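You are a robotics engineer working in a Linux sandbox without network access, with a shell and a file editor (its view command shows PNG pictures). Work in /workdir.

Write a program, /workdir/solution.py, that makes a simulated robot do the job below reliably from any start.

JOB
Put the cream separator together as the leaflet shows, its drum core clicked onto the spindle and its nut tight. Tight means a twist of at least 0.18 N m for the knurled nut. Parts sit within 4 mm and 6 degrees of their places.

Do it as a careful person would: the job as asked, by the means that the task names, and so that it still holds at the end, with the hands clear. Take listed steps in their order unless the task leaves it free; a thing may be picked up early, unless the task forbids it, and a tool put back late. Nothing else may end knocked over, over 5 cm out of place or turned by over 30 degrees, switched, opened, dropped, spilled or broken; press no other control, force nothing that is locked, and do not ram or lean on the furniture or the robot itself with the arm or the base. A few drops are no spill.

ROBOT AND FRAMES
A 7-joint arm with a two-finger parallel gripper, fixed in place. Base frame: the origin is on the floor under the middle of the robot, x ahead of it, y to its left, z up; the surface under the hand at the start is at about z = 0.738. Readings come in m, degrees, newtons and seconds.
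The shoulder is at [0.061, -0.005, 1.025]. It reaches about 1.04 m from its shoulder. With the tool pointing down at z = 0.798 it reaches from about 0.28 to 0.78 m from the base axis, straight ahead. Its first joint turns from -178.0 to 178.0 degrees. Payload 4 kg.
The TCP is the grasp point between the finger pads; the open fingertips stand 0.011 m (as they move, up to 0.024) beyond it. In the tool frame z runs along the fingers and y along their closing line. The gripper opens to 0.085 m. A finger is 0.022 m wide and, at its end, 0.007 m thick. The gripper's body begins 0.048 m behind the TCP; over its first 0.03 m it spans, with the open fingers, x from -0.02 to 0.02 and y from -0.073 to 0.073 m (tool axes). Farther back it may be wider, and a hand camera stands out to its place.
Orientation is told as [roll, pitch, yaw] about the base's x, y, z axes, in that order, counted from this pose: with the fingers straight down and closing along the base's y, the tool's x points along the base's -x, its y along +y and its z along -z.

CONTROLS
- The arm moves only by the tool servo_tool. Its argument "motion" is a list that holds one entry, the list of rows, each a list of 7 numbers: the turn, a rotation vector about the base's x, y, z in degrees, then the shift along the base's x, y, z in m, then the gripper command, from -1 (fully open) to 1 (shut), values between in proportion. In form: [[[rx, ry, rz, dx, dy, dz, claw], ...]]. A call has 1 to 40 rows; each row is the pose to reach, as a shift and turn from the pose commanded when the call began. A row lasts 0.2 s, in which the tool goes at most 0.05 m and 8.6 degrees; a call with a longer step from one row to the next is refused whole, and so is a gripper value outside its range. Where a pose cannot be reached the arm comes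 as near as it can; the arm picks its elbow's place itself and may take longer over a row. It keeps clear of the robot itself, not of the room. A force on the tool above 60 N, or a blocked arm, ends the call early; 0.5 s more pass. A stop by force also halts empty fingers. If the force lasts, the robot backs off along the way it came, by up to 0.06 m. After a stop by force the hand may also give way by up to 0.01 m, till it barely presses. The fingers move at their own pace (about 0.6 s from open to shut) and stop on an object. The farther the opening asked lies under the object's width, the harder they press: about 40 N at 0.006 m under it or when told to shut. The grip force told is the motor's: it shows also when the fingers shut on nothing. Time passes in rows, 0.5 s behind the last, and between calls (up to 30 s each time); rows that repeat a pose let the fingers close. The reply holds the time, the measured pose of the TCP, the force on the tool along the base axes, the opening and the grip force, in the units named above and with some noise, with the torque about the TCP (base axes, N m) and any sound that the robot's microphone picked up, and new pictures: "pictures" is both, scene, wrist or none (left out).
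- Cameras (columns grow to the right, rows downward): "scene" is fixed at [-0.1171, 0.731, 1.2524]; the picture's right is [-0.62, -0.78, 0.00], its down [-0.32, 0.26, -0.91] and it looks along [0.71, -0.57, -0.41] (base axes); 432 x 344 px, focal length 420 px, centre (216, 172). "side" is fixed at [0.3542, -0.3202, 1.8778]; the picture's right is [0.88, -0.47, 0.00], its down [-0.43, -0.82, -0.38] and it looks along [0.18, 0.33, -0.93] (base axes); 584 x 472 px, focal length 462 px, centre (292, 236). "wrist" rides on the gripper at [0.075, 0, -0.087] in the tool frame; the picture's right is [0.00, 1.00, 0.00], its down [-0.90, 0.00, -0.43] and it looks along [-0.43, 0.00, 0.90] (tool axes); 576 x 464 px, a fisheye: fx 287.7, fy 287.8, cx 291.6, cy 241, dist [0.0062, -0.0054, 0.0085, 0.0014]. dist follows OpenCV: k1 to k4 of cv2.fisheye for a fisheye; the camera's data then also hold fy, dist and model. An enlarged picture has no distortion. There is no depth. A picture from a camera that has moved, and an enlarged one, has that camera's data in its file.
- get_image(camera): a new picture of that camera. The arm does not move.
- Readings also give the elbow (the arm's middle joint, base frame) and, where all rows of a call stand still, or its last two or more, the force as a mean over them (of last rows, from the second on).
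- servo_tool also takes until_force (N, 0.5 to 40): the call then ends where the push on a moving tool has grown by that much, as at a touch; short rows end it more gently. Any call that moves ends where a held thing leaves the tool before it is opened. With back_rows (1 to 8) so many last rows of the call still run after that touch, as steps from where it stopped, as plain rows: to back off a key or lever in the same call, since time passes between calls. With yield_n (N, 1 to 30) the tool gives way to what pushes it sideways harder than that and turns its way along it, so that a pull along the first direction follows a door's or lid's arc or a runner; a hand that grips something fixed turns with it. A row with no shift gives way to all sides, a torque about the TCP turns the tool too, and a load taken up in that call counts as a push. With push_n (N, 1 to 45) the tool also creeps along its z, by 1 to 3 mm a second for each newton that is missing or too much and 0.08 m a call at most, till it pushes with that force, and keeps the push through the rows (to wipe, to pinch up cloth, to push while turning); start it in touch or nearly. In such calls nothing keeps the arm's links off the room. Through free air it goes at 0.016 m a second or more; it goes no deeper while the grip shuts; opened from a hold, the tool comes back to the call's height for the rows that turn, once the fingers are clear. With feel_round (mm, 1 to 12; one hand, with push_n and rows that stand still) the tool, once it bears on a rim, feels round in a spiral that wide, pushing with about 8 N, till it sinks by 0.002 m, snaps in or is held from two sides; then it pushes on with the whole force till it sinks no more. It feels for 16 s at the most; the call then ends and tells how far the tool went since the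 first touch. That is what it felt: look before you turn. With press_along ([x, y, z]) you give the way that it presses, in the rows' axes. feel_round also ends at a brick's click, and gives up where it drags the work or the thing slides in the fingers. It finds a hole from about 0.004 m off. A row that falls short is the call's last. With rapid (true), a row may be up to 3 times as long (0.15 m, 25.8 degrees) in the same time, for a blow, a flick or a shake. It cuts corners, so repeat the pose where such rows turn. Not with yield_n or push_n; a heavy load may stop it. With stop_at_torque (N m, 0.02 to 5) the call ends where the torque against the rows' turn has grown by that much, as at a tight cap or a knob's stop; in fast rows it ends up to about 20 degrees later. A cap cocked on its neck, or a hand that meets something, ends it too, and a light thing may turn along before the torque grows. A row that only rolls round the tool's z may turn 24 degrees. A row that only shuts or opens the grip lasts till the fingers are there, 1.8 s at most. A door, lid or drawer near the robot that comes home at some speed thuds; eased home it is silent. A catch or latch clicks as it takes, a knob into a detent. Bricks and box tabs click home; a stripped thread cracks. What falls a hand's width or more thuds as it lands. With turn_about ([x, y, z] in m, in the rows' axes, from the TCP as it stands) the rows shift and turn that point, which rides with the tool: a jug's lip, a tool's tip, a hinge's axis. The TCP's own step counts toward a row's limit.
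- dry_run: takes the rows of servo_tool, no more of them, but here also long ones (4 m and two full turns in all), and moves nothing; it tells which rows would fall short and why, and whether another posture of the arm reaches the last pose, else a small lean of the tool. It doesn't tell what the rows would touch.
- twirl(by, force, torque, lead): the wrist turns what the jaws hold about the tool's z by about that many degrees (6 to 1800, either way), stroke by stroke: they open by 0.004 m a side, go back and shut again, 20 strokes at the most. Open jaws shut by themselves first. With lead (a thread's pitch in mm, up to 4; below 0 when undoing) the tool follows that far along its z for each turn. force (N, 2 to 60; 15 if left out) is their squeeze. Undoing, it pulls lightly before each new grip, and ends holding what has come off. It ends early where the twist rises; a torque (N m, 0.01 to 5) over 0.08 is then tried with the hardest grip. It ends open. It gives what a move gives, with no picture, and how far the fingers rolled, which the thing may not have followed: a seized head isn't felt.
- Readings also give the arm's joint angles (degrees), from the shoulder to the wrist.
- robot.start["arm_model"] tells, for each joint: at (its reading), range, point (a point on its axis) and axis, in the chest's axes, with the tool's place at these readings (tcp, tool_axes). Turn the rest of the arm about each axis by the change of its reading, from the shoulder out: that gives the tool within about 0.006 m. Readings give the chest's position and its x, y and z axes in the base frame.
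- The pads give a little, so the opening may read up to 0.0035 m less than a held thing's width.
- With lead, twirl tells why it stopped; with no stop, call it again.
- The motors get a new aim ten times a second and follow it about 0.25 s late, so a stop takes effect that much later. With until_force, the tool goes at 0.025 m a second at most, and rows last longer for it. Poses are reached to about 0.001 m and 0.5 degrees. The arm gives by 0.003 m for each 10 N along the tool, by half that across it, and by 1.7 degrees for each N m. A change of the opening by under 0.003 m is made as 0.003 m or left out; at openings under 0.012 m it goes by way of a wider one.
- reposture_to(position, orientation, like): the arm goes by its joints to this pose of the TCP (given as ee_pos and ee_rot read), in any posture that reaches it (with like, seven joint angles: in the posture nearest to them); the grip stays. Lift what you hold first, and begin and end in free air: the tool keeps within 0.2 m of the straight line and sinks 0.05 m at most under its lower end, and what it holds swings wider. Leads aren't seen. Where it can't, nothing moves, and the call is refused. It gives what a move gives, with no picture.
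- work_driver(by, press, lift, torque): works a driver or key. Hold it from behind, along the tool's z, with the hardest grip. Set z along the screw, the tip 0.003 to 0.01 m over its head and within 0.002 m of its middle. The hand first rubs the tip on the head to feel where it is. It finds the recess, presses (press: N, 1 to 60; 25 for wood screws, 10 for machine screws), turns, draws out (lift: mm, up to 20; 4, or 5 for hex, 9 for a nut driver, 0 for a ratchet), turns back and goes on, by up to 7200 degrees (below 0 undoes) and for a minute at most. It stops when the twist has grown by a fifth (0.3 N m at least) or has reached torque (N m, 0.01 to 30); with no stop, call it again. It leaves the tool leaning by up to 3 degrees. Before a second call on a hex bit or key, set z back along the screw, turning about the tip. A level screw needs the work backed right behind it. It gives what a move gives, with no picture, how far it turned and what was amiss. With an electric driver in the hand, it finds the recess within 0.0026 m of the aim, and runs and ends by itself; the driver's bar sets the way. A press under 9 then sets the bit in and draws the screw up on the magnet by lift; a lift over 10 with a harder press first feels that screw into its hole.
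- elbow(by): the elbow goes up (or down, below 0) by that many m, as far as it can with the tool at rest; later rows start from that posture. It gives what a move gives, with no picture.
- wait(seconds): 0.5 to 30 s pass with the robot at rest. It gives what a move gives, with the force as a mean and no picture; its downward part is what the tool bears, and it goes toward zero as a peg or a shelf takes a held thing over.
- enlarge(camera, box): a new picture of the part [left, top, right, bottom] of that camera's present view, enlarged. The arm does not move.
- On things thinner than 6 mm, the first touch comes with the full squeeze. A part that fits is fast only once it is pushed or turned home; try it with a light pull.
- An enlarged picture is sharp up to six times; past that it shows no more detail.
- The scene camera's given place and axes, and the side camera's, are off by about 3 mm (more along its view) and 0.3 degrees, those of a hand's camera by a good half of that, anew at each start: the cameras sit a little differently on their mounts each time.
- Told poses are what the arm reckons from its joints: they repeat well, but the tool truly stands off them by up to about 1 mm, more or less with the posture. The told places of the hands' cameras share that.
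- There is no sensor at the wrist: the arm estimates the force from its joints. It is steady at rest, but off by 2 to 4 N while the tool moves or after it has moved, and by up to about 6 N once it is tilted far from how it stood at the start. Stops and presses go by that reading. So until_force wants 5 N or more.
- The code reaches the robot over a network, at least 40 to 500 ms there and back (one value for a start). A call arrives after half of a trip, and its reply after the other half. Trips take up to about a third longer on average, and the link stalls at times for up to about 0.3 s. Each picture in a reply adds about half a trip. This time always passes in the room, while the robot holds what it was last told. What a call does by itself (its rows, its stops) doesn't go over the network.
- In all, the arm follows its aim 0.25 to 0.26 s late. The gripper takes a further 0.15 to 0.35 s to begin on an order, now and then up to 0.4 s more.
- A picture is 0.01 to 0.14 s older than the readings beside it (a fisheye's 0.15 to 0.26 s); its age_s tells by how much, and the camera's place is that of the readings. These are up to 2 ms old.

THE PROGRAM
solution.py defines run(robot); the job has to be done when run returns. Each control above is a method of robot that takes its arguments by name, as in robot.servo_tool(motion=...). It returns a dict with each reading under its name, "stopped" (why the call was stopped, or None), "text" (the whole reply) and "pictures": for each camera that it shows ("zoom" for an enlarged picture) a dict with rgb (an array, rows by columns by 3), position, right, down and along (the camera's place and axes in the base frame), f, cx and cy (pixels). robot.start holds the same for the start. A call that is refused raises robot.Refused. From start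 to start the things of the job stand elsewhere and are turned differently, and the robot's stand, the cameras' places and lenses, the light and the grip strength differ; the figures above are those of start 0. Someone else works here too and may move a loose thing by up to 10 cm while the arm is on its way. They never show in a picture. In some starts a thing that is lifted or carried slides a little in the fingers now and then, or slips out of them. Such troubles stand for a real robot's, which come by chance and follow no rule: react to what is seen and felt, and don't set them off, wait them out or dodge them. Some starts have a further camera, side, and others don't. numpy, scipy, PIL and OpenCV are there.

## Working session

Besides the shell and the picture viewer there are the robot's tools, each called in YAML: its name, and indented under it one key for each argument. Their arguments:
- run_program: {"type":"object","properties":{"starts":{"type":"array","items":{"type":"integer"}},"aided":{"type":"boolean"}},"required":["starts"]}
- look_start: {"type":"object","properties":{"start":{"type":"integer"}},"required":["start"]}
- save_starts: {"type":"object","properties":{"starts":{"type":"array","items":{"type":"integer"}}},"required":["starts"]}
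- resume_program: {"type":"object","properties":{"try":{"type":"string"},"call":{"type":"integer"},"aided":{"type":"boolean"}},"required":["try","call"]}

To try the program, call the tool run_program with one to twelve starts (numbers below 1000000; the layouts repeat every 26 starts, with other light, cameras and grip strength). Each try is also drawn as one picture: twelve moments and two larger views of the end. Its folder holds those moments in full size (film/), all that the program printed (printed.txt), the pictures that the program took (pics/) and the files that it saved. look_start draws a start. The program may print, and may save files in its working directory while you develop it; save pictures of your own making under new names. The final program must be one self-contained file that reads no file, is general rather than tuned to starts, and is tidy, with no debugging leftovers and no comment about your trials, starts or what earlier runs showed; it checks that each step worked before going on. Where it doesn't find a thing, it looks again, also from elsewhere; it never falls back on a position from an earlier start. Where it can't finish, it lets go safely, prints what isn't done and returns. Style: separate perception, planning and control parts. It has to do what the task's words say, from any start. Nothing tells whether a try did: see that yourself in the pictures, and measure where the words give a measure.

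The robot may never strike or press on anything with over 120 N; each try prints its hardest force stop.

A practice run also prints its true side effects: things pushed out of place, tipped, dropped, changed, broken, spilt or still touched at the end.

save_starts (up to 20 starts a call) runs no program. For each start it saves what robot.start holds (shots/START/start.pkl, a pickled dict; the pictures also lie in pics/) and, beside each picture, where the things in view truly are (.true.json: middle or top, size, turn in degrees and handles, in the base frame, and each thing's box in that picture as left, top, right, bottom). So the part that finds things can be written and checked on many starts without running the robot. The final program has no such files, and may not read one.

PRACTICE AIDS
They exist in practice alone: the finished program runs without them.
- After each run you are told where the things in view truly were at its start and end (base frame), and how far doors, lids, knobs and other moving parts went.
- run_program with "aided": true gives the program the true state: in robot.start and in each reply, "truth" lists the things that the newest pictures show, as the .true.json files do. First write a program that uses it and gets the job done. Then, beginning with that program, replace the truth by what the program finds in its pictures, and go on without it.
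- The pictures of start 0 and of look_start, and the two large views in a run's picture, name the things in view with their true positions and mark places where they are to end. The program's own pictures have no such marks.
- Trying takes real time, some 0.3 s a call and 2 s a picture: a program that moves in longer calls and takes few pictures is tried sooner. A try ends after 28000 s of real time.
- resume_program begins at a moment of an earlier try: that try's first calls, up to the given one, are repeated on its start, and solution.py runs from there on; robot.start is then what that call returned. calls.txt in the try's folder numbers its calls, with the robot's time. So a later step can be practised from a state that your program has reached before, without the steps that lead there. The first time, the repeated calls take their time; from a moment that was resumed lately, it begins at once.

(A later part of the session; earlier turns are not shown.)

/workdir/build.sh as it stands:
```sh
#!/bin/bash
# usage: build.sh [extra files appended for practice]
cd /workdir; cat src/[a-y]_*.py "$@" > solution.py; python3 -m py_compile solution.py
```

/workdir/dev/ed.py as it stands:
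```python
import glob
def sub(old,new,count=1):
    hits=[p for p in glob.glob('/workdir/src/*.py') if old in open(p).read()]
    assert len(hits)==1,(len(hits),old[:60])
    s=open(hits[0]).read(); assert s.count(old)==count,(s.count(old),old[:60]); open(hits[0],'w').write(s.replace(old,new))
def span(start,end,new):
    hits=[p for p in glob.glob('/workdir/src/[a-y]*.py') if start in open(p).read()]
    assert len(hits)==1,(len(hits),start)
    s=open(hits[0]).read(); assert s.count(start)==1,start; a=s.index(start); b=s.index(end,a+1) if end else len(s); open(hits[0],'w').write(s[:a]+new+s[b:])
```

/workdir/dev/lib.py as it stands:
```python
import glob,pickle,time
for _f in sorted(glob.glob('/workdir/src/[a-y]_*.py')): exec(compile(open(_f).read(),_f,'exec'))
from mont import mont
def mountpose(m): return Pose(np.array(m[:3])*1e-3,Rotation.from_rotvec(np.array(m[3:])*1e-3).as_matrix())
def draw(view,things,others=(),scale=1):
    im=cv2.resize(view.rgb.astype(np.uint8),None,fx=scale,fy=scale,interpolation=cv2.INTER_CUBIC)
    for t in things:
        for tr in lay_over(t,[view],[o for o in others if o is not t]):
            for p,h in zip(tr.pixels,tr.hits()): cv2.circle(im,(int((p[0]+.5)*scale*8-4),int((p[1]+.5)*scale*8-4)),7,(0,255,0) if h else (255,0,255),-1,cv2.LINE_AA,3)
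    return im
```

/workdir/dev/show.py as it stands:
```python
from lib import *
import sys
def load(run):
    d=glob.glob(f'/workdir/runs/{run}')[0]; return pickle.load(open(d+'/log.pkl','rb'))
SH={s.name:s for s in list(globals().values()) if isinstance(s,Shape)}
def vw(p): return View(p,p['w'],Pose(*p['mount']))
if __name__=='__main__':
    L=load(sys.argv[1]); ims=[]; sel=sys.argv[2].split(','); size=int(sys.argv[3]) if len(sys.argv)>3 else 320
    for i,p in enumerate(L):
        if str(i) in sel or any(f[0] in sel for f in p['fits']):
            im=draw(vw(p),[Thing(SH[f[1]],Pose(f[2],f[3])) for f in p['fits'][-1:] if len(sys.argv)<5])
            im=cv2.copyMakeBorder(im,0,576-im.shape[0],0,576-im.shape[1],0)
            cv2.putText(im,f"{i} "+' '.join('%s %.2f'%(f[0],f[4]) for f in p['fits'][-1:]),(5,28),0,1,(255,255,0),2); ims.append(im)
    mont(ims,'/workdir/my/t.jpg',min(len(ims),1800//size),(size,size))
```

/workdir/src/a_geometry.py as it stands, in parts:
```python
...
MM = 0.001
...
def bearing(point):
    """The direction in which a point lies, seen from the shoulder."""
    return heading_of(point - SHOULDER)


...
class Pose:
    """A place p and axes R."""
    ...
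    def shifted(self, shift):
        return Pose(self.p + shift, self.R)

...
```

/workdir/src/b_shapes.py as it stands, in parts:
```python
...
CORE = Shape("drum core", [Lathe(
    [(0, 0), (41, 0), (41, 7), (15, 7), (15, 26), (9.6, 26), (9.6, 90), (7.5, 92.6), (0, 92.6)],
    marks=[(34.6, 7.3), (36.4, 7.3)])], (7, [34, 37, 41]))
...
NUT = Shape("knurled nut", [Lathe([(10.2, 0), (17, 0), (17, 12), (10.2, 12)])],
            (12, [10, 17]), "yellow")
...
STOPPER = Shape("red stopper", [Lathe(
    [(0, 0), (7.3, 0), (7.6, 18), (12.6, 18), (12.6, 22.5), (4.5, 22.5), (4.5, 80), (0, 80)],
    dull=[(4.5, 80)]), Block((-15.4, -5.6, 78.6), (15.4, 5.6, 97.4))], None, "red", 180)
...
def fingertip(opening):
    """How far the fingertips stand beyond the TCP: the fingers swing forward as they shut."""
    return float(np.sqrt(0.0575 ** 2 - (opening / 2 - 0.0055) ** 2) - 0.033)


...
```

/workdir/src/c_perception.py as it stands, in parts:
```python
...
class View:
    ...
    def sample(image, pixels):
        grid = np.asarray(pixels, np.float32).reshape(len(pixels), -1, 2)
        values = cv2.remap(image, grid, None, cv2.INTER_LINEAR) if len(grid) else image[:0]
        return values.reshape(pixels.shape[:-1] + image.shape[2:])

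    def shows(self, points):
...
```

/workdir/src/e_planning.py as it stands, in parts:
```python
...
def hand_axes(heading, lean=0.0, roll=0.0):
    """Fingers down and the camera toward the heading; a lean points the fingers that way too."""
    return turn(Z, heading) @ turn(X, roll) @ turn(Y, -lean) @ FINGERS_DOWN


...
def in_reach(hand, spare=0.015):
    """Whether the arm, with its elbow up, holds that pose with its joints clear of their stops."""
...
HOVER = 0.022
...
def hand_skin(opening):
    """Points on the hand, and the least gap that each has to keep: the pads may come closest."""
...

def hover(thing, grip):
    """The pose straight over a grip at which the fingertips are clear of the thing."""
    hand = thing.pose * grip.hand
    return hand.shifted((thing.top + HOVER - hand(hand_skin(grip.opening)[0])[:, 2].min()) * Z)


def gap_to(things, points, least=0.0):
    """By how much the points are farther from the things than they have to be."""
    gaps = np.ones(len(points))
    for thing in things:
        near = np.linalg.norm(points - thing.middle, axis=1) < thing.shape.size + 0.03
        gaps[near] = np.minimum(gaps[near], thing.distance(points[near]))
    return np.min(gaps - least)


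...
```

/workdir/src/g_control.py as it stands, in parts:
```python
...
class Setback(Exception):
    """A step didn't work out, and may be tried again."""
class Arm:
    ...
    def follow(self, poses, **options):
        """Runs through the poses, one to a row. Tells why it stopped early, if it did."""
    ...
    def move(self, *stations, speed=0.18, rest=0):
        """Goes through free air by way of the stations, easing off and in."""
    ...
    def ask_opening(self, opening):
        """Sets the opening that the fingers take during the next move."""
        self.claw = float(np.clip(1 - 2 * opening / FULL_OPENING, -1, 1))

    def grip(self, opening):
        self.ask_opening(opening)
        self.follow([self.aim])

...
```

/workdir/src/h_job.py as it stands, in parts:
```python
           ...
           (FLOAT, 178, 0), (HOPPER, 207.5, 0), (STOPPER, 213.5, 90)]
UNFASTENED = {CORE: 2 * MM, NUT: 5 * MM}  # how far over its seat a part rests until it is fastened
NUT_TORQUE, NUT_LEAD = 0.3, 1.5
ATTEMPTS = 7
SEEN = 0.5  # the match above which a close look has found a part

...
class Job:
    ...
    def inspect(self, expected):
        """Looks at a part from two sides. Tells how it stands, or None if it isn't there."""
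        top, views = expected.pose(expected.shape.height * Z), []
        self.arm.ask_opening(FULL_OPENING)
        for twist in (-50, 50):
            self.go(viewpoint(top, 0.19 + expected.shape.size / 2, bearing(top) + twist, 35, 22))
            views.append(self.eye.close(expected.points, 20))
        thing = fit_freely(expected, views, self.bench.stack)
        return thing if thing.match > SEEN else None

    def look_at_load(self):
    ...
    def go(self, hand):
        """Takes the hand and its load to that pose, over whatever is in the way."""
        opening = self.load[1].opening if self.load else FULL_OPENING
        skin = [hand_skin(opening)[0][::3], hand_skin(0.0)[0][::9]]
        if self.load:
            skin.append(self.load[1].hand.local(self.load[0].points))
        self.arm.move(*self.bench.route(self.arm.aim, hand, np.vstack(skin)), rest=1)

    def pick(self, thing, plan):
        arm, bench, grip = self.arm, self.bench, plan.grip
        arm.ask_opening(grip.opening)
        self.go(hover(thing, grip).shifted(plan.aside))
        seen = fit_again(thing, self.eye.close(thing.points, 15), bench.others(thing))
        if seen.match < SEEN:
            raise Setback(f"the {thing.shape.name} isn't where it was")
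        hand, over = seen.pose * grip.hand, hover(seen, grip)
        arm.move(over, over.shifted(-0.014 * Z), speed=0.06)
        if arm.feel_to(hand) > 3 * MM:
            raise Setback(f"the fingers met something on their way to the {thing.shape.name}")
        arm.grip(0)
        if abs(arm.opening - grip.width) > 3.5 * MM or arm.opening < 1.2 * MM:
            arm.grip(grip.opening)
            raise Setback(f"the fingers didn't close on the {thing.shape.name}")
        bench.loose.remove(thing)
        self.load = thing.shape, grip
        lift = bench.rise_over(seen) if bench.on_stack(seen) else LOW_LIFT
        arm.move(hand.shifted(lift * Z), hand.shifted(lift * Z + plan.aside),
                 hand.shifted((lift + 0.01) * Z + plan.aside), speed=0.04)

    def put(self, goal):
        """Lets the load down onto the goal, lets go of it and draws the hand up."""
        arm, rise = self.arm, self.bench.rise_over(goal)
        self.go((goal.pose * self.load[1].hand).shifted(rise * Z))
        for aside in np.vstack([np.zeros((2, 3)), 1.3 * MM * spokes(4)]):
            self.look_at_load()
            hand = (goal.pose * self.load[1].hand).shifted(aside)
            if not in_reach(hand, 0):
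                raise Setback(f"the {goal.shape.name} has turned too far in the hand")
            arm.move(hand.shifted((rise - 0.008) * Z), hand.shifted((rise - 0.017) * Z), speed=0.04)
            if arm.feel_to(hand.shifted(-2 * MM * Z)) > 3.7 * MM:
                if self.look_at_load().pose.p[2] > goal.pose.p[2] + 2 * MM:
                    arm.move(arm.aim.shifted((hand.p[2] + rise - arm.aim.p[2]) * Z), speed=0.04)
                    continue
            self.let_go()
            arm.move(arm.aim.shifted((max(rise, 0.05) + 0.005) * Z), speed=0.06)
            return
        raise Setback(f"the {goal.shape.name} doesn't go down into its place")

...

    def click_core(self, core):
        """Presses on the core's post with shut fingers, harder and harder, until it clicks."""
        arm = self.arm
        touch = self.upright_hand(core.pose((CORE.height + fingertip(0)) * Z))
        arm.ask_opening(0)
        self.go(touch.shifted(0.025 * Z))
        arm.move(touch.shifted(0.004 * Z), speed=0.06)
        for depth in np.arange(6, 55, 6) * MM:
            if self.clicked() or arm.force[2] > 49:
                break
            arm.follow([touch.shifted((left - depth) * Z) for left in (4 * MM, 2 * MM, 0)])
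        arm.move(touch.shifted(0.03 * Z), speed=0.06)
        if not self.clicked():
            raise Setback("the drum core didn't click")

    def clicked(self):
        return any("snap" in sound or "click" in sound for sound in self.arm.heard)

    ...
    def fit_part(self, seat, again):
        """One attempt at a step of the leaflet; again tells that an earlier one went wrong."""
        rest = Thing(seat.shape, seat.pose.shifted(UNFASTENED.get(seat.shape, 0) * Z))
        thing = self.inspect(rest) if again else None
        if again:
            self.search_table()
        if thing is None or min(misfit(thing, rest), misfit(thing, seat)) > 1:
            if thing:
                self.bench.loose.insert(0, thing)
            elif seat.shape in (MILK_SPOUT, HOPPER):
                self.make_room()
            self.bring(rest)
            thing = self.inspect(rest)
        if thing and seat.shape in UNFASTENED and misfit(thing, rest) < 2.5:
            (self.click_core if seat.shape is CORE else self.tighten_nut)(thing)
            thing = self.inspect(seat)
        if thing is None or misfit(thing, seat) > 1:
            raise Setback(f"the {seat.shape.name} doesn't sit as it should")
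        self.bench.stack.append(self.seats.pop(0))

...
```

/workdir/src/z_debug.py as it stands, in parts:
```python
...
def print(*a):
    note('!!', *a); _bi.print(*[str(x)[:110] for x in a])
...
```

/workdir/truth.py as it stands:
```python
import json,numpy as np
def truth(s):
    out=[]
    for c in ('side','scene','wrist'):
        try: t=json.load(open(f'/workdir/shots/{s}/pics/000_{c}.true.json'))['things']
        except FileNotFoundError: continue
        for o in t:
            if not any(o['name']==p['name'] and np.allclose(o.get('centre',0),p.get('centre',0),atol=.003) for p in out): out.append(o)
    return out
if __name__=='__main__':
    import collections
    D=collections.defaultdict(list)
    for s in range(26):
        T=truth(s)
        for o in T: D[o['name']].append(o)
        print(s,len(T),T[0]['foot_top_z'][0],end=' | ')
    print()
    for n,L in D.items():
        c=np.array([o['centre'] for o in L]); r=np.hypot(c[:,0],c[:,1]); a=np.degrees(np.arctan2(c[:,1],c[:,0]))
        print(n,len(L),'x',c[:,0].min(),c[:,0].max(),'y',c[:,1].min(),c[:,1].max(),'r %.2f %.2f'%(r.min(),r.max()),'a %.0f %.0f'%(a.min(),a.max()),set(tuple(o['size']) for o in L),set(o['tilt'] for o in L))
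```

```bash
cd /workdir/dev && python3 show.py 012_start18 82,93,104,115 450 && cd .. && python3 -c "
from truth import truth
for o in truth(18): print({k:v for k,v in o.items() if k not in ('box',)})
"; sed -n 250,262p runs/012_start18/notes.txt;  grep -v '^    t' runs/012_start18/notes.txt | grep -v "plan red" | tail -32
```

```text
{'name': 'cone disc', 'centre': [0.757, 0.208, 0.76], 'size': [0.07, 0.066, 0.03], 'yaw': -68.0, 'tilt': 0, 'foot_top_z': [0.745, 0.775]}
{'name': 'cone disc', 'centre': [0.53, 0.16, 0.76], 'size': [0.07, 0.066, 0.03], 'yaw': -162.0, 'tilt': 0, 'foot_top_z': [0.745, 0.775]}
{'name': 'cone disc', 'centre': [0.451, 0.093, 0.76], 'size': [0.07, 0.066, 0.03], 'yaw': -134.0, 'tilt': 0, 'foot_top_z': [0.745, 0.775]}
{'name': 'drum hood', 'centre': [0.373, 0.17, 0.779], 'size': [0.081, 0.081, 0.069], 'yaw': 148.0, 'tilt': 0, 'foot_top_z': [0.745, 0.814]}
{'name': 'milk spout', 'centre': [0.131, 0.34, 0.761], 'size': [0.196, 0.133, 0.032], 'yaw': -67.0, 'tilt': 0, 'foot_top_z': [0.745, 0.777]}
{'name': 'cream spout', 'centre': [0.732, -0.093, 0.761], 'size': [0.196, 0.133, 0.032], 'yaw': -47.0, 'tilt': 0, 'foot_top_z': [0.745, 0.777]}
{'name': 'float chamber', 'centre': [0.397, 0.467, 0.781], 'size': [0.133, 0.133, 0.072], 'yaw': -36.0, 'tilt': 0, 'foot_top_z': [0.745, 0.817]}
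{'name': 'orange float', 'centre': [0.334, 0.271, 0.758], 'size': [0.058, 0.058, 0.026], 'yaw': -37.0, 'tilt': 0, 'foot_top_z': [0.745, 0.771]}
{'name': 'milk hopper', 'centre': [0.22, 0.573, 0.784], 'size': [0.172, 0.172, 0.078], 'yaw': -45.0, 'tilt': 0, 'foot_top_z': [0.745, 0.823]}
{'name': 'red stopper', 'centre': [0.6, 0.43, 0.756], 'size': [0.032, 0.025, 0.098], 'yaw': -39.0, 'tilt': 93, 'foot_top_z': [0.741, 0.771]}
{'name': 'drum core', 'centre': [0.615, 0.26, 0.791], 'size': [0.084, 0.08, 0.093], 'yaw': 32.0, 'tilt': 0, 'foot_top_z': [0.745, 0.838]}
{'name': 'knurled nut', 'centre': [0.728, 0.076, 0.751], 'size': [0.035, 0.033, 0.012], 'yaw': 75.0, 'tilt': 0, 'foot_top_z': [0.745, 0.757]}
plan red stopper table n 11 None cpu 0.06
plan red stopper table n 11 None cpu 0.06
plan red stopper table n 11 None cpu 0.06
plan red stopper table n 11 None cpu 0.06
plan red stopper table n 11 None cpu 0.06
plan milk hopper stack n 11 r0.56 tw-22 lean14 -> r0.54 tw6 lean14 aside [0.0 0.0 0.0] cost 0.04 cpu 0.31
    t 729.80 n 16  p [277.8 514.6 871.5] err [0.2 -0.7 -0.3] F [-0.5 1.5 4.1] w 17.1  
  seen 82 [-0.5 -0.3 0.0] 0.00 m 0.66
    t 732.30 n 5  p [277.1 515.0 857.5] err [0.1 -0.0 -0.3] F [0.1 1.0 3.1] w 17.1  
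    t 735.90 n 14 feel p [277.3 515.5 815.6] err [0.3 0.5 -0.6] F [-0.2 -0.2 3.4] w 17.1  
    t 737.40 n 1  p [276.5 516.0 818.7] err [-0.5 1.0 2.5] F [0.2 1.3 5.8] w 7.7  
    t 738.80 n 1  p [276.9 514.6 815.9] err [-0.1 -0.4 -0.3] F [-0.8 0.8 3.7] w 17.5  
!! Setback: the fingers didn't close on the milk hopper.
  seen 74 [-0.1 -1.1 0.0] 0.00 m 0.77
  held 75 [0.6 0.0 -0.5] [-0.1 0.1 -0.0] m 0.96
  insp float chamber 76 [0.4 0.3 -0.2] tilt 0.09 yaw 0.78 m 0.85 cpu 0.11
plan orange float stack n 10 r0.39 tw30 lean0 -> r0.53 tw-3 lean0 aside [0.0 0.0 0.0] cost 0.06 cpu 0.16
  seen 78 [-0.1 -0.4 0.0] 0.00 m 0.95
  held 79 [-0.2 -0.3 -0.1] [-0.2 0.3 -0.0] m 0.83
  insp orange float 80 [0.6 0.4 0.4] tilt 0.27 yaw -0.32 m 0.98 cpu 0.08
plan milk hopper stack n 11 r0.56 tw-22 lean14 -> r0.54 tw6 lean14 aside [0.0 0.0 0.0] cost 0.04 cpu 0.31
  seen 82 [-0.5 -0.3 0.0] 0.00 m 0.66
!! Setback: the fingers didn't close on the milk hopper.
  insp milk hopper 83 [0.2 -0.4 -6.5] tilt 6.65 yaw -0.60 m 0.16 cpu 1.03
stock 85 hopper 213,580 0.54 stand 608,116 0.70 stopper 569,392 0.41 cpu 4.84
plan milk hopper stack n 11 r0.56 tw-23 lean14 -> r0.54 tw6 lean14 aside [0.0 0.0 0.0] cost 0.04 cpu 0.27
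  seen 93 [-0.4 -0.6 0.0] 0.00 m 0.67
!! Setback: the fingers didn't close on the milk hopper.
  insp milk hopper 94 [-0.8 -0.7 -2.0] tilt 7.84 yaw 0.36 m 0.14 cpu 0.99
stock 96 hopper 204,588 0.48 stand 608,116 0.70 stopper 569,393 0.41 cpu 4.16
plan milk hopper stack n 11 r0.57 tw-24 lean14 -> r0.54 tw6 lean14 aside [0.0 0.0 0.0] cost 0.04 cpu 0.31
  seen 104 [-0.3 -0.7 0.0] 0.00 m 0.63
!! Setback: the fingers didn't close on the milk hopper.
  insp milk hopper 105 [-0.2 0.1 -6.3] tilt 6.82 yaw -0.83 m 0.14 cpu 0.96
stock 107 hopper 197,594 0.51 stand 608,115 0.66 stopper 569,392 0.42 cpu 5.31
plan milk hopper stack n 11 r0.58 tw21 lean14 -> r0.52 tw3 lean14 aside [0.0 0.0 0.0] cost 0.03 cpu 0.24
  seen 115 [0.6 -0.3 0.0] 0.00 m 0.69
  held 116 [2.5 -0.1 -0.6] [-0.2 -0.1 -0.0] m 0.74
  insp milk hopper 117 [0.7 -0.4 -0.4] tilt 0.18 yaw 0.02 m 0.60 cpu 1.25
!! Setback: there is no way to take the red stopper.
  insp red stopper 119 [3.5 1.6 0.5] tilt 11.48 yaw -21.59 m 0.39 cpu 0.48
stock 121 stand 608,115 0.66 stopper 569,392 0.41 cpu 3.91
!! Setback: there is no way to take the red stopper.
  insp red stopper 129 [1.4 -0.0 -10.9] tilt 9.88 yaw 3.29 m 0.37 cpu 0.48
end cpu 85.50 pictures 139
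```

View /workdir/my/t.jpg

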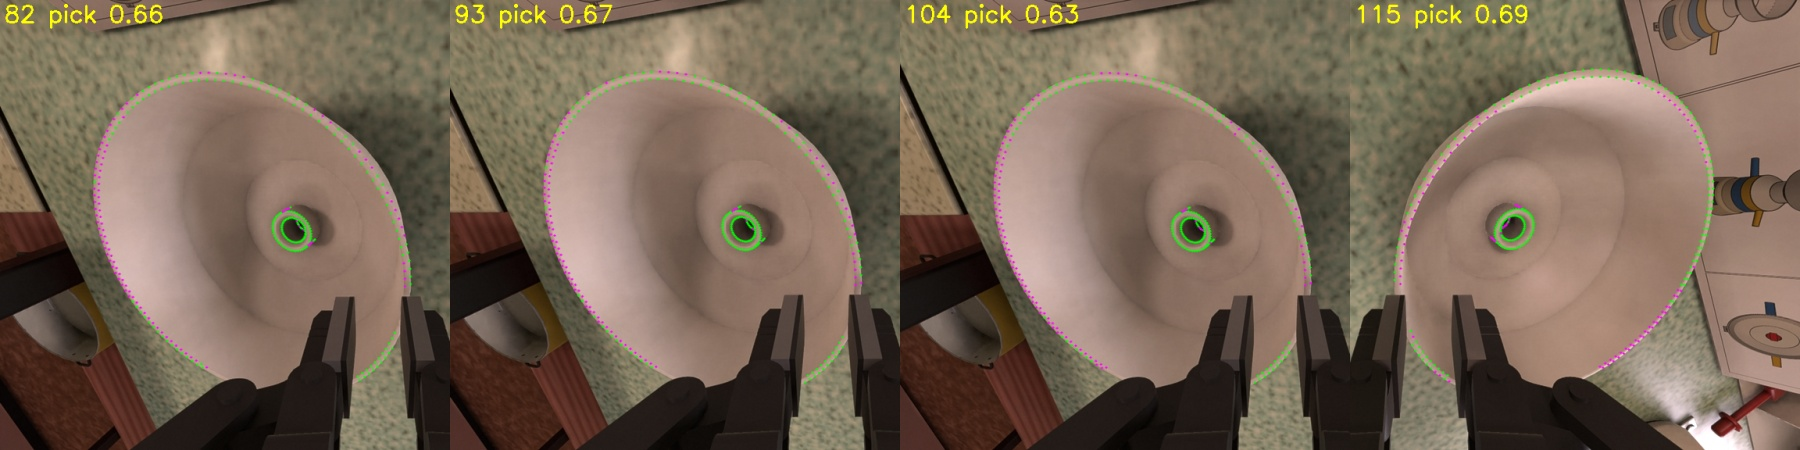

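```bash
cd /workdir/dev && cat > /tmp/e.py <<'EOF'
from ed import *
sub('''        grid = np.asarray(pixels, np.float32).reshape(len(pixels), -1, 2)
        values = cv2.remap(image, grid, None, cv2.INTER_LINEAR) if len(grid) else image[:0]
        return values.reshape(pixels.shape[:-1] + image.shape[2:])
''','''        shape = pixels.shape[:-1] + image.shape[2:]
        if not pixels.size:
            return np.zeros(shape, image.dtype)
        grid = np.asarray(pixels, np.float32).reshape(len(pixels), -1, 2)
        return cv2.remap(image, grid, None, cv2.INTER_LINEAR).reshape(shape)
''')
span('def hover(thing, grip):','def gap_to','''def upward(hand):
    """The way up from a grip that stays between the pads, for each metre of height."""
    way = Z - hand.R[2, 1] * hand.R[:, 1]
    return way / way[2]


def hover(thing, grip):
    """The pose over a grip at which the fingertips are clear of the thing."""
    hand = thing.pose * grip.hand
    lowest = hand(hand_skin(grip.opening)[0])[:, 2].min()
    return hand.shifted((thing.top + HOVER - lowest) * upward(hand))


def poke(point):
    """The most upright pose in reach from which the shut fingertips press down on a point."""
    hands = [Pose(point, hand_axes(bearing(point), lean))
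             * Pose([min(lean, 8) * MM, 0, -fingertip(0)]) for lean in (0, 8, 14, 20, 26)]
    return next((hand for hand in hands if in_reach(hand.shifted(HOVER * Z), 0.02)), hands[-1])


''')
sub("arm.move(over, over.shifted(-0.014 * Z), speed=0.06)","arm.move(over, over.shifted(-0.014 * upward(hand)), speed=0.06)")
sub("arm.move(arm.aim.shifted((max(rise, 0.05) + 0.005) * Z), speed=0.06)\n","arm.move(arm.aim.shifted(0.05 * upward(arm.aim)), speed=0.06)\n")
sub("UNFASTENED = {CORE: 2 * MM, NUT: 5 * MM}  # how far over its seat a part rests until it is fastened\n",
    "# How far over its seat a part rests until it is pressed or screwed home.\nUNFASTENED = {CORE: 2 * MM, NUT: 5 * MM, STOPPER: 11 * MM}\n")
span("    def click_core(self, core):","    def clicked(self):",'''    def press(self, thing, is_home):
        """Presses on a part's top with shut fingers, harder and harder, until it is home."""
        arm, touch = self.arm, poke(thing.pose(thing.shape.height * Z))
        arm.ask_opening(0)
        self.go(touch.shifted(HOVER * Z))
        arm.move(touch.shifted(0.004 * Z), speed=0.06)
        for depth in np.arange(4, 65, 4) * MM:
            if is_home() or arm.force[2] > MOST_PUSH:
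                break
            if arm.follow([touch.shifted((left - depth) * Z) for left in (2 * MM, 0)]):
                break
        arm.move(touch.shifted(HOVER * Z), speed=0.06)

    def click_core(self, core):
        self.press(core, self.clicked)
        if not self.clicked():
            raise Setback("the drum core didn't click")

    def push_stopper(self, stopper):
        self.press(stopper, lambda: False)

''')
sub("            (self.click_core if seat.shape is CORE else self.tighten_nut)(thing)\n",
    "            {CORE: self.click_core, NUT: self.tighten_nut, STOPPER: self.push_stopper}[seat.shape](thing)\n")
sub("ATTEMPTS = 7\n","MOST_PUSH = 49\nATTEMPTS = 7\n")
sub("        return thing if thing.match > SEEN else None\n","        sunk = self.seats[0].pose.p[2] - thing.pose.p[2]\n        return thing if thing.match > SEEN and sunk < 5 * MM else None\n")
EOF
python3 /tmp/e.py 2>&1 | tail -3 || true; cp /tmp/e.py ./_e.py && python3 _e.py; rm _e.py; cd .. && ./build.sh src/z_debug.py && grep -n "" runs/012_start0/calls.txt | awk -F'[ :]+' '{print}' | grep -n "63[0-9]\." | head
```

```text
  File "/tmp/e.py", line 1, in <module>
    from ed import *
ModuleNotFoundError: No module named 'ed'
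242:242:242 630.1 s servo_tool
243:243:243 630.2 s enlarge
244:244:244 635.9 s servo_tool
245:245:245 636.0 s enlarge
246:246:246 637.8 s servo_tool
```

run_program:
  starts: [0,1]

```text
start 0: the program ran to its end; ended at 698 s after 280 calls; force stops 0; side effects: none; picture: runs/013_start0/film.png
truly, at the start (base frame, m): cone disc middle [0.608, -0.084, 0.753], turned -152.0 degrees; cone disc middle [0.514, -0.144, 0.753], turned -18.0 degrees; cone disc middle [0.519, -0.271, 0.753], turned 125.0 degrees; drum hood middle [0.485, 0.109, 0.773], turned 96.0 degrees; milk spout middle [0.436, 0.299, 0.754], turned 98.0 degrees; cream spout middle [0.715, -0.329, 0.754], turned 155.0 degrees; float chamber middle [0.639, 0.265, 0.774], turned -76.0 degrees; orange float middle [0.548, -0.001, 0.751], turned -80.0 degrees; milk hopper middle [0.593, 0.446, 0.777], turned -77.0 degrees; red stopper middle [0.703, 0.014, 0.787], turned -92.0 degrees; drum core middle [0.733, -0.078, 0.785], turned -93.0 degrees; knurled nut middle [0.557, -0.391, 0.744], turned 144.0 degrees
truly, at the end (base frame, m): cone disc middle [0.657, 0.09, 0.864], turned -126.0 degrees; cone disc middle [0.657, 0.09, 0.84], turned 10.0 degrees; cone disc middle [0.657, 0.09, 0.852], turned 166.0 degrees; drum hood middle [0.657, 0.09, 0.859], turned 93.0 degrees; milk spout middle [0.651, 0.122, 0.843], turned 101.0 degrees; cream spout middle [0.664, 0.059, 0.869], turned -77.0 degrees; float chamber middle [0.657, 0.089, 0.915], turned -154.0 degrees; orange float middle [0.657, 0.089, 0.929], turned 21.0 degrees; milk hopper middle [0.658, 0.09, 0.984], turned -81.0 degrees; red stopper middle [0.658, 0.09, 0.998], turned -78.0 degrees; drum core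 middle [0.657, 0.09, 0.863], turned -52.0 degrees; knurled nut middle [0.657, 0.09, 0.899], turned -175.0 degrees
The cream separator is put together.

start 1: the program ran to its end; ended at 1199 s after 455 calls; force stops 0; side effects: none; picture: runs/013_start1/film.png
truly, at the start (base frame, m): cone disc middle [0.614, 0.084, 0.763], turned 61.0 degrees; cone disc middle [0.526, -0.006, 0.763], turned 83.0 degrees; cone disc middle [0.646, -0.126, 0.763], turned -2.0 degrees; drum hood middle [0.438, 0.096, 0.782], turned 180.0 degrees; milk spout middle [0.317, 0.331, 0.764], turned 123.0 degrees; cream spout middle [0.834, -0.056, 0.764], turned 165.0 degrees; float chamber middle [0.513, 0.385, 0.784], turned -56.0 degrees; orange float middle [0.487, 0.219, 0.761], turned -43.0 degrees; milk hopper middle [0.387, 0.523, 0.787], turned -52.0 degrees; red stopper middle [0.743, 0.075, 0.797], turned -135.0 degrees; drum core middle [0.714, 0.231, 0.794], turned -160.0 degrees; knurled nut middle [0.738, -0.192, 0.754], turned -80.0 degrees
truly, at the end (base frame, m): cone disc middle [0.6, 0.229, 0.874], turned 69.0 degrees; cone disc middle [0.599, 0.228, 0.862], turned 106.0 degrees; cone disc middle [0.599, 0.229, 0.85], turned 50.0 degrees; drum hood middle [0.6, 0.229, 0.868], turned -172.0 degrees; milk spout middle [0.58, 0.254, 0.853], turned 128.0 degrees; cream spout middle [0.618, 0.204, 0.879], turned -53.0 degrees; float chamber middle [0.599, 0.229, 0.925], turned -138.0 degrees; orange float middle [0.599, 0.229, 0.939], turned 161.0 degrees; milk hopper middle [0.599, 0.23, 0.994], turned -70.0 degrees; red stopper middle [0.599, 0.23, 1.008], turned -53.0 degrees; drum core middle [0.599, 0.229, 0.872], turned -32.0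 degrees; knurled nut middle [0.599, 0.229, 0.909], turned -58.0 degrees
Setback: the drum core is nowhere to be seen.
Setback: the cone disc doesn't sit as it should.
Setback: the cone disc doesn't sit as it should.
Setback: the cone disc doesn't sit as it should.
Setback: the cone disc doesn't sit as it should.
Setback: the orange float doesn't sit as it should.
Setback: the red stopper doesn't sit as it should.
The cream separator is put together.
```

```bash
cd /workdir && awk '/insp milk hopper/{f=1} f' runs/013_start0/notes.txt | cut -c1-130; grep -v '^    t' runs/013_start1/notes.txt | cut -c1-330
```

```text
  insp milk hopper 65 [0.0 -0.4 -0.3] tilt 0.61 yaw 0.15 m 0.75 cpu 0.18
plan red stopper stack n 12 r0.48 tw-63 lean10 -> r0.60 tw4 lean10 aside [0.0 0.0 0.0] cost 1.11 cpu 0.13
    t 636.60 n 23  p [527.9 -123.5 880.9] err [-0.1 -0.3 0.3] F [0.3 1.0 -0.9] w 45.2  
  seen 67 [1.2 1.5 0.0] 0.10 m 0.83
    t 638.50 n 5  p [529.2 -121.8 866.6] err [0.0 -0.1 -0.0] F [0.6 -0.5 0.4] w 45.2  
    t 640.90 n 9 feel p [529.3 -122.0 840.7] err [0.1 -0.3 -0.2] F [0.4 1.7 1.4] w 45.2  
    t 642.60 n 1  p [529.4 -121.8 840.9] err [0.2 -0.1 0.0] F [0.4 1.7 1.5] w 32.0  
    t 644.50 n 6  p [529.2 -122.0 863.7] err [0.0 -0.3 0.8] F [-0.4 0.6 0.1] w 32.0  
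    t 649.30 n 20  p [654.3 88.9 1148.4] err [0.1 0.2 0.0] F [1.2 1.1 -0.7] w 32.0  
  held 68 [-1.4 0.2 1.8] [0.2 -0.2 0.0] m 0.84
    t 651.20 n 5  p [654.9 88.9 1133.5] err [-0.2 -0.3 0.2] F [1.4 1.3 0.0] w 32.0  
    t 656.40 n 23 feel p [655.1 89.3 1066.3] err [0.0 0.1 1.0] F [1.2 -0.1 3.3] w 32.0  
    t 657.60 n 1  p [655.0 89.3 1064.9] err [-0.1 0.1 -0.4] F [1.4 0.3 0.9] w 44.9  
    t 659.90 n 8  p [654.9 88.9 1115.4] err [-0.1 -0.4 0.1] F [1.0 0.3 -1.5] w 44.9  
    t 663.10 n 12  p [587.6 150.5 1144.5] err [-0.2 0.5 -0.2] F [1.8 0.9 0.6] w 84.8  
    t 667.90 n 19  p [608.5 10.8 1144.4] err [-0.1 -0.2 -0.3] F [1.2 1.6 0.2] w 84.8  
  insp red stopper 69 [2.0 0.4 -0.2] tilt 0.40 yaw 0.56 m 0.84 cpu 0.15
    t 671.50 n 12  p [662.4 90.5 1106.2] err [0.1 0.2 -0.3] F [0.7 1.0 0.6] w 0.0  
    t 673.10 n 5  p [662.6 90.4 1089.1] err [0.3 0.1 0.6] F [1.2 1.1 1.5] w 0.0  
    t 674.20 n 2  p [662.5 90.1 1086.7] err [0.2 -0.2 6.2] F [1.1 0.7 9.2] w 0.0  
    t 675.20 n 2  p [662.4 90.0 1086.4] err [0.1 -0.3 9.9] F [0.0 0.9 14.1] w 0.0  
    t 676.20 n 2  p [662.2 90.5 1082.3] err [-0.1 0.2 9.8] F [-0.2 0.3 15.0] w 0.0  
    t 677.30 n 2  p [662.4 89.9 1079.6] err [0.1 -0.4 11.1] F [0.2 0.1 16.1] w 0.0  
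    t 678.30 n 2  p [662.3 90.6 1076.0] err [0.0 0.3 11.5] F [0.7 0.3 16.3] w 0.0  
    t 679.40 n 2  p [663.1 90.0 1072.4] err [0.8 -0.3 11.9] F [0.9 0.4 16.9] w 0.0  
    t 680.50 n 2  p [663.0 90.0 1072.4] err [0.7 -0.3 15.9] F [-0.4 0.5 22.1] w 0.0  
    t 681.50 n 2  p [663.0 89.9 1072.4] err [0.7 -0.4 19.9] F [-1.0 0.6 27.4] w 0.0  
    t 682.50 n 2  p [662.9 89.9 1072.4] err [0.6 -0.4 23.9] F [-1.1 0.7 32.6] w 0.0  
    t 683.60 n 2  p [662.8 89.9 1072.4] err [0.5 -0.4 27.9] F [-1.3 0.9 37.7] w 0.0  
    t 684.60 n 2  p [662.8 89.9 1072.3] err [0.5 -0.4 31.8] F [-2.4 1.1 42.7] w 0.0  
    t 685.70 n 2  p [662.7 89.8 1072.3] err [0.4 -0.5 35.8] F [-3.7 1.1 47.6] w 0.0  
    t 686.70 n 2  p [662.7 89.8 1072.3] err [0.4 -0.5 39.8] F [-4.4 1.2 52.3] w 0.0  
    t 689.30 n 10  p [662.2 90.5 1106.2] err [-0.1 0.2 -0.3] F [0.9 0.9 -1.5] w 0.0  
    t 692.50 n 12  p [587.9 150.2 1134.1] err [0.1 0.2 0.4] F [0.5 1.1 0.2] w 85.2  
    t 697.30 n 19  p [609.1 10.8 1133.8] err [0.5 -0.2 0.1] F [1.4 -0.1 0.3] w 85.2  
  insp red stopper 71 [1.4 1.1 -0.5] tilt 0.10 yaw -0.58 m 0.78 cpu 0.16
!! The cream separator is put together.
end cpu 35.36 pictures 73
  joints [-11.8 13.0 26.0 77.3 -5.8 91.0 -142.9]
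  joints [23.2 -8.1 -14.1 120.7 -4.3 42.4 5.0]
spot housing [599.5 231.0 744.5] 0.43
housing [598.7 228.5 746.7] -142.00 0.94 1.00
stock 9 hopper 387,523 0.40 spout 334,304 0.54 spout 865,-63 0.53 chamber 513,385 0.49 float 487,219 0.59 hood 437,97 0.58 stand 681,-6 0.66 disc 526,-7 0.51 disc 645,-125 0.49 disc 614,84 0.47 nut 738,-191 0.59 stopper 743,75 0.45 cpu 11.07
!! Setback: the drum core is nowhere to be seen.
  insp drum core 17 [0.9 1.2 -9.1] tilt 5.67 yaw -0.97 m 0.06 cpu 1.28
stock 19 hopper 386,523 0.39 spout 334,304 0.53 spout 865,-63 0.57 chamber 513,384 0.51 float 487,218 0.62 hood 437,96 0.51 stand 681,-6 0.65 disc 646,-126 0.51 disc 526,-7 0.47 disc 615,83 0.45 nut 738,-192 0.60 core 714,230 0.30 stopper 743,74 0.43 cpu 11.31
plan drum core stack n 1 r0.69 tw-124 lean10 -> r0.59 tw0 lean10 aside [22.8 -38.8 0.0] cost 4.18 cpu 0.69
  seen 27 [-0.8 2.7 0.0] 0.00 m 0.87
  held 28 [0.7 0.2 -1.9] [-0.1 0.3 0.0] m 0.91
  insp drum core 29 [0.2 -0.1 -0.3] tilt 0.06 yaw -2.87 m 0.91 cpu 0.16
  insp drum core 31 [-0.0 -0.2 0.8] tilt 0.18 yaw -10.66 m 0.92 cpu 0.13
plan cone disc stack n 2 r0.60 tw-3 lean0 -> r0.59 tw0 lean0 aside [0.0 0.0 0.0] cost 0.00 cpu 0.14
  seen 33 [-1.0 0.3 0.0] 0.00 m 0.92
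  held 34 [-0.6 0.0 0.8] [-0.4 -0.9 0.0] m 0.85
  insp cone disc 35 [-0.0 -0.1 2.5] tilt 0.69 yaw -0.34 m 0.75 cpu 0.09
!! Setback: the cone disc doesn't sit as it should.
  insp cone disc 37 [0.1 -0.9 4.0] tilt 0.56 yaw 0.44 m 0.74 cpu 0.09
stock 39 hopper 387,523 0.47 spout 333,305 0.53 spout 865,-63 0.52 chamber 513,385 0.51 float 487,218 0.62 hood 437,97 0.55 stand 681,-6 0.63 disc 614,84 0.50 disc 526,-6 0.48 nut 738,-191 0.58 stopper 743,75 0.43 cpu 9.41
plan cone disc stack n 2 r0.59 tw0 lean1 -> r0.59 tw15 lean0 aside [0.0 0.0 0.0] cost 2.81 cpu 4.67
  seen 47 [1.1 1.3 0.0] 0.00 m 0.85
  held 48 [-1.7 -0.0 4.3] [0.6 -0.0 -0.0] m 0.89
  insp cone disc 49 [0.0 -0.2 2.9] tilt 0.89 yaw -1.16 m 0.77 cpu 0.09
!! Setback: the cone disc doesn't sit as it should.
  insp cone disc 51 [0.1 0.1 2.2] tilt 0.73 yaw -0.76 m 0.78 cpu 0.10
stock 53 hopper 387,523 0.46 spout 333,304 0.55 spout 865,-63 0.51 chamber 513,385 0.50 float 487,219 0.62 hood 437,97 0.58 stand 681,-6 0.65 disc 527,-6 0.50 disc 614,84 0.48 nut 738,-191 0.60 stopper 743,75 0.44 cpu 8.39
plan cone disc stack n 3 r0.47 tw1 lean0 -> r0.59 tw0 lean0 aside [0.0 0.0 0.0] cost 0.00 cpu 0.13
  seen 61 [-1.6 -0.1 0.0] 0.00 m 0.96
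  held 62 [-0.5 -0.0 0.4] [-0.5 -0.8 0.0] m 0.88
  insp cone disc 63 [0.2 -1.2 2.3] tilt 1.11 yaw -0.54 m 0.82 cpu 0.08
!! Setback: the cone disc doesn't sit as it should.
  insp cone disc 65 [0.3 -1.1 2.0] tilt 0.93 yaw -1.32 m 0.82 cpu 0.08
stock 67 hopper 386,523 0.40 spout 334,304 0.53 spout 865,-63 0.56 chamber 513,384 0.49 float 487,219 0.61 hood 437,96 0.51 stand 681,-6 0.64 disc 615,84 0.46 nut 738,-192 0.57 stopper 743,74 0.41 cpu 9.51
plan cone disc stack n 4 r0.56 tw6 lean0 -> r0.59 tw0 lean0 aside [0.0 0.0 0.0] cost 0.01 cpu 0.16
  seen 75 [-1.1 -0.7 0.0] 0.00 m 0.94
  held 76 [-1.0 0.2 1.4] [-0.4 -0.9 0.0] m 0.86
  insp cone disc 77 [0.2 -0.2 2.5] tilt 1.02 yaw -1.13 m 0.71 cpu 0.09
!! Setback: the cone disc doesn't sit as it should.
  insp cone disc 79 [0.5 -0.3 2.2] tilt 0.98 yaw 0.80 m 0.73 cpu 0.09
stock 81 hopper 387,522 0.50 spout 333,304 0.53 spout 865,-63 0.51 chamber 513,384 0.52 float 487,218 0.64 hood 437,96 0.53 stand 681,-6 0.64 nut 737,-191 0.56 stopper 743,75 0.45 cpu 8.76
plan drum hood stack n 5 r0.39 tw1 lean0 -> r0.59 tw0 lean0 aside [0.0 0.0 0.0] cost 0.00 cpu 0.16
  seen 89 [0.5 -0.6 0.0] 0.00 m 0.90
  held 90 [0.1 -0.3 -0.5] [0.0 0.1 -0.0] m 0.81
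  insp drum hood 91 [0.7 -0.3 0.8] tilt 0.20 yaw -4.66 m 0.88 cpu 0.11
plan knurled nut stack n 6 r0.70 tw1 lean10 -> r0.58 tw0 lean10 aside [0.0 0.0 0.0] cost 0.83 cpu 0.24
  seen 93 [0.2 -0.4 0.0] 0.00 m 0.96
  held 94 [0.0 -0.1 0.4] [-0.1 -1.4 -0.0] m 0.88
  insp knurled nut 95 [-0.4 -0.1 -0.2] tilt 0.65 yaw 1.13 m 0.91 cpu 0.09
  joints [37.7 44.3 31.3 66.2 -22.6 74.6 -165.0]
  twirl t 728.10 900.00 6 [599.0 228.6 930.4] None 
  joints [19.1 42.9 -7.2 64.9 4.7 72.3 -11.3]
  twirl t 765.20 181.00 4 [598.3 228.2 929.8] the twist at the wrist rose to the torque asked for 
  insp knurled nut 97 [0.1 -0.0 0.3] tilt 0.83 yaw 0.68 m 0.87 cpu 0.08
plan float chamber stack n 9 r0.59 tw65 lean0 -> r0.59 tw0 lean0 aside [-45.0 0.9 0.0] cost 2.45 cpu 0.29
plan orange float stack n 10 r0.48 tw153 lean10 -> r0.59 tw0 lean10 aside [-19.9 -1.8 0.0] cost 3.42 cpu 0.38
plan red stopper stack n 12 r0.69 tw-56 lean10 -> r0.58 tw15 lean10 aside [0.0 0.0 0.0] cost 1.06 cpu 0.12
plan milk spout stack n 7 r0.46 tw-65 lean30 -> r0.61 tw-36 lean30 aside [0.0 0.0 0.0] cost 2.88 cpu 1.12
  seen 99 [0.9 -1.0 0.0] -0.13 m 0.80
  held 100 [-0.0 -0.3 -0.4] [1.5 0.2 0.6] m 0.80
  insp milk spout 101 [0.8 0.3 -0.1] tilt 0.34 yaw 0.31 m 0.85 cpu 0.35
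plan cream spout stack n 8 r0.75 tw-52 lean20 -> r0.64 tw63 lean20 aside [0.0 0.0 0.0] cost 2.13 cpu 0.17
  seen 103 [-0.1 -1.2 0.0] -0.71 m 0.76
  held 104 [0.7 1.0 -0.6] [-2.3 -0.5 -0.7] m 0.71
  insp cream spout 105 [-0.6 0.6 0.4] tilt 0.14 yaw -0.75 m 0.63 cpu 1.48
plan float chamber stack n 9 r0.59 tw65 lean0 -> r0.59 tw0 lean0 aside [-45.0 0.9 0.0] cost 2.45 cpu 0.29
  seen 107 [0.2 -0.2 0.0] 0.00 m 0.75
  held 108 [0.2 0.2 -0.4] [0.1 0.1 0.0] m 0.90
  insp float chamber 109 [0.9 0.0 0.3] tilt 0.23 yaw 1.03 m 0.64 cpu 0.83
plan orange float stack n 10 r0.48 tw153 lean10 -> r0.59 tw0 lean10 aside [-19.9 -1.8 0.0] cost 3.42 cpu 0.37
  seen 111 [1.2 0.0 0.0] 0.00 m 0.98
  held 112 [1.0 -0.3 -0.9] [-0.2 0.5 0.0] m 0.79
  insp orange float 113 [1.9 -3.2 1.0] tilt 0.07 yaw 2.09 m 0.94 cpu 0.10
!! Setback: the orange float doesn't sit as it should.
  insp orange float 115 [2.1 -3.4 1.3] tilt 0.79 yaw -0.19 m 0.86 cpu 0.08
stock 117 hopper 387,523 0.45 stand 681,-6 0.64 stopper 743,75 0.43 cpu 5.94
plan orange float stack n 10 r0.59 tw0 lean1 -> r0.59 tw0 lean0 aside [0.0 0.0 0.0] cost 3.50 cpu 6.14
  seen 125 [0.2 0.2 0.0] 0.00 m 0.99
  held 126 [-1.3 0.3 1.1] [0.6 -0.4 -0.0] m 0.85
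  insp orange float 127 [0.7 -0.1 1.0] tilt 0.44 yaw 5.17 m 0.92 cpu 0.09
plan red stopper stack n 12 r0.69 tw-46 lean10 -> r0.58 tw15 lean10 aside [0.0 0.0 0.0] cost 1.00 cpu 0.10
plan milk hopper stack n 11 r0.58 tw-21 lean14 -> r0.57 tw-7 lean14 aside [0.0 0.0 0.0] cost 0.03 cpu 0.36
  seen 129 [0.2 -0.2 0.0] 0.00 m 0.73
  held 130 [-3.9 0.5 -3.2] [-0.5 1.0 0.0] m 0.66
  held 131 [-0.1 -0.2 2.9] [1.0 -0.6 -0.0] m 0.66
  insp milk hopper 132 [-1.0 0.3 -0.5] tilt 1.12 yaw 0.18 m 0.60 cpu 1.19
plan red stopper stack n 12 r0.69 tw-46 lean10 -> r0.58 tw15 lean10 aside [0.0 0.0 0.0] cost 1.00 cpu 0.10
  seen 134 [-0.2 0.1 0.0] -4.57 m 0.82
  held 135 [-0.5 0.1 1.3] [-0.6 -0.4 -0.1] m 0.89
  insp red stopper 136 [0.9 0.9 2.2] tilt 0.34 yaw -0.93 m 0.79 cpu 0.15
  insp red stopper 138 [1.0 1.6 -2.5] tilt 0.11 yaw -0.84 m 0.76 cpu 0.16
!! Setback: the red stopper doesn't sit as it should.
  insp red stopper 140 [0.9 1.6 -12.8] tilt 0.24 yaw -0.76 m 0.81 cpu 0.14
stock 142 stand 681,-6 0.61 cpu 3.37
!! The cream separator is put together.
end cpu 116.60 pictures 150
```

```bash
cd /workdir && ls runs/013_start1 runs/013_start1/film | head -40; cat runs/013_start1/printed.txt | head -3; cd dev; python3 show.py 013_start1 14,15,35,36,37,38,112,113 450; sed -n '/plan orange float/,/insp orange float 113/p' ../runs/013_start1/notes.txt | awk '/seen 111/{f=1} f' | head -14 | cut -c1-130
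```

```text
runs/013_start1:
calls.txt
film
film.png
log.pkl
notes.txt
pics
printed.txt
solution.py

runs/013_start1/film:
00_0s.png
01_44s.png
02_82s.png
03_142s.png
04_202s.png
05_257s.png
06_372s.png
07_473s.png
08_650s.png
09_949s.png
10_1062s.png
11_1199s.png
Setback: the drum core is nowhere to be seen.
Setback: the cone disc doesn't sit as it should.
Setback: the cone disc doesn't sit as it should.
  seen 111 [1.2 0.0 0.0] 0.00 m 0.98
    t 916.00 n 6  p [487.2 218.2 806.1] err [0.0 -0.1 -0.2] F [1.1 -0.6 0.6] w 25.2  
    t 918.30 n 7 feel p [487.3 218.2 786.8] err [0.1 -0.1 0.1] F [-0.2 -0.4 0.5] w 25.2  
    t 919.70 n 1  p [487.3 218.2 786.8] err [0.1 -0.1 0.1] F [-0.3 -0.5 0.7] w 13.9  
    t 922.40 n 9  p [467.2 216.7 808.8] err [-0.1 0.2 0.1] F [0.4 0.3 0.6] w 13.9  
    t 929.00 n 28  p [600.0 229.1 1021.4] err [0.5 0.2 -0.8] F [0.9 -0.8 2.8] w 13.9  
  held 112 [1.0 -0.3 -0.9] [-0.2 0.5 0.0] m 0.79
    t 931.60 n 6  p [598.5 228.2 1003.9] err [-0.2 0.1 -0.5] F [0.3 0.7 1.2] w 13.9  
    t 935.40 n 15 feel p [598.7 228.1 964.6] err [-0.0 -0.0 2.7] F [-0.6 -1.4 4.6] w 13.9  
    t 936.90 n 1  p [598.9 228.6 963.3] err [0.2 0.5 1.4] F [0.6 -1.3 3.2] w 24.5  
    t 939.30 n 8  p [598.9 227.7 1011.7] err [0.1 -0.3 -0.2] F [0.9 -0.6 2.5] w 24.5  
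    t 943.10 n 14  p [520.1 268.6 1027.3] err [-0.1 0.1 0.6] F [0.3 -0.9 0.8] w 85.2  
    t 948.50 n 19  p [573.3 144.5 1026.6] err [0.4 0.2 -0.1] F [0.0 0.6 0.5] w 85.2  
  insp orange float 113 [1.9 -3.2 1.0] tilt 0.07 yaw 2.09 m 0.94 cpu 0.10
```

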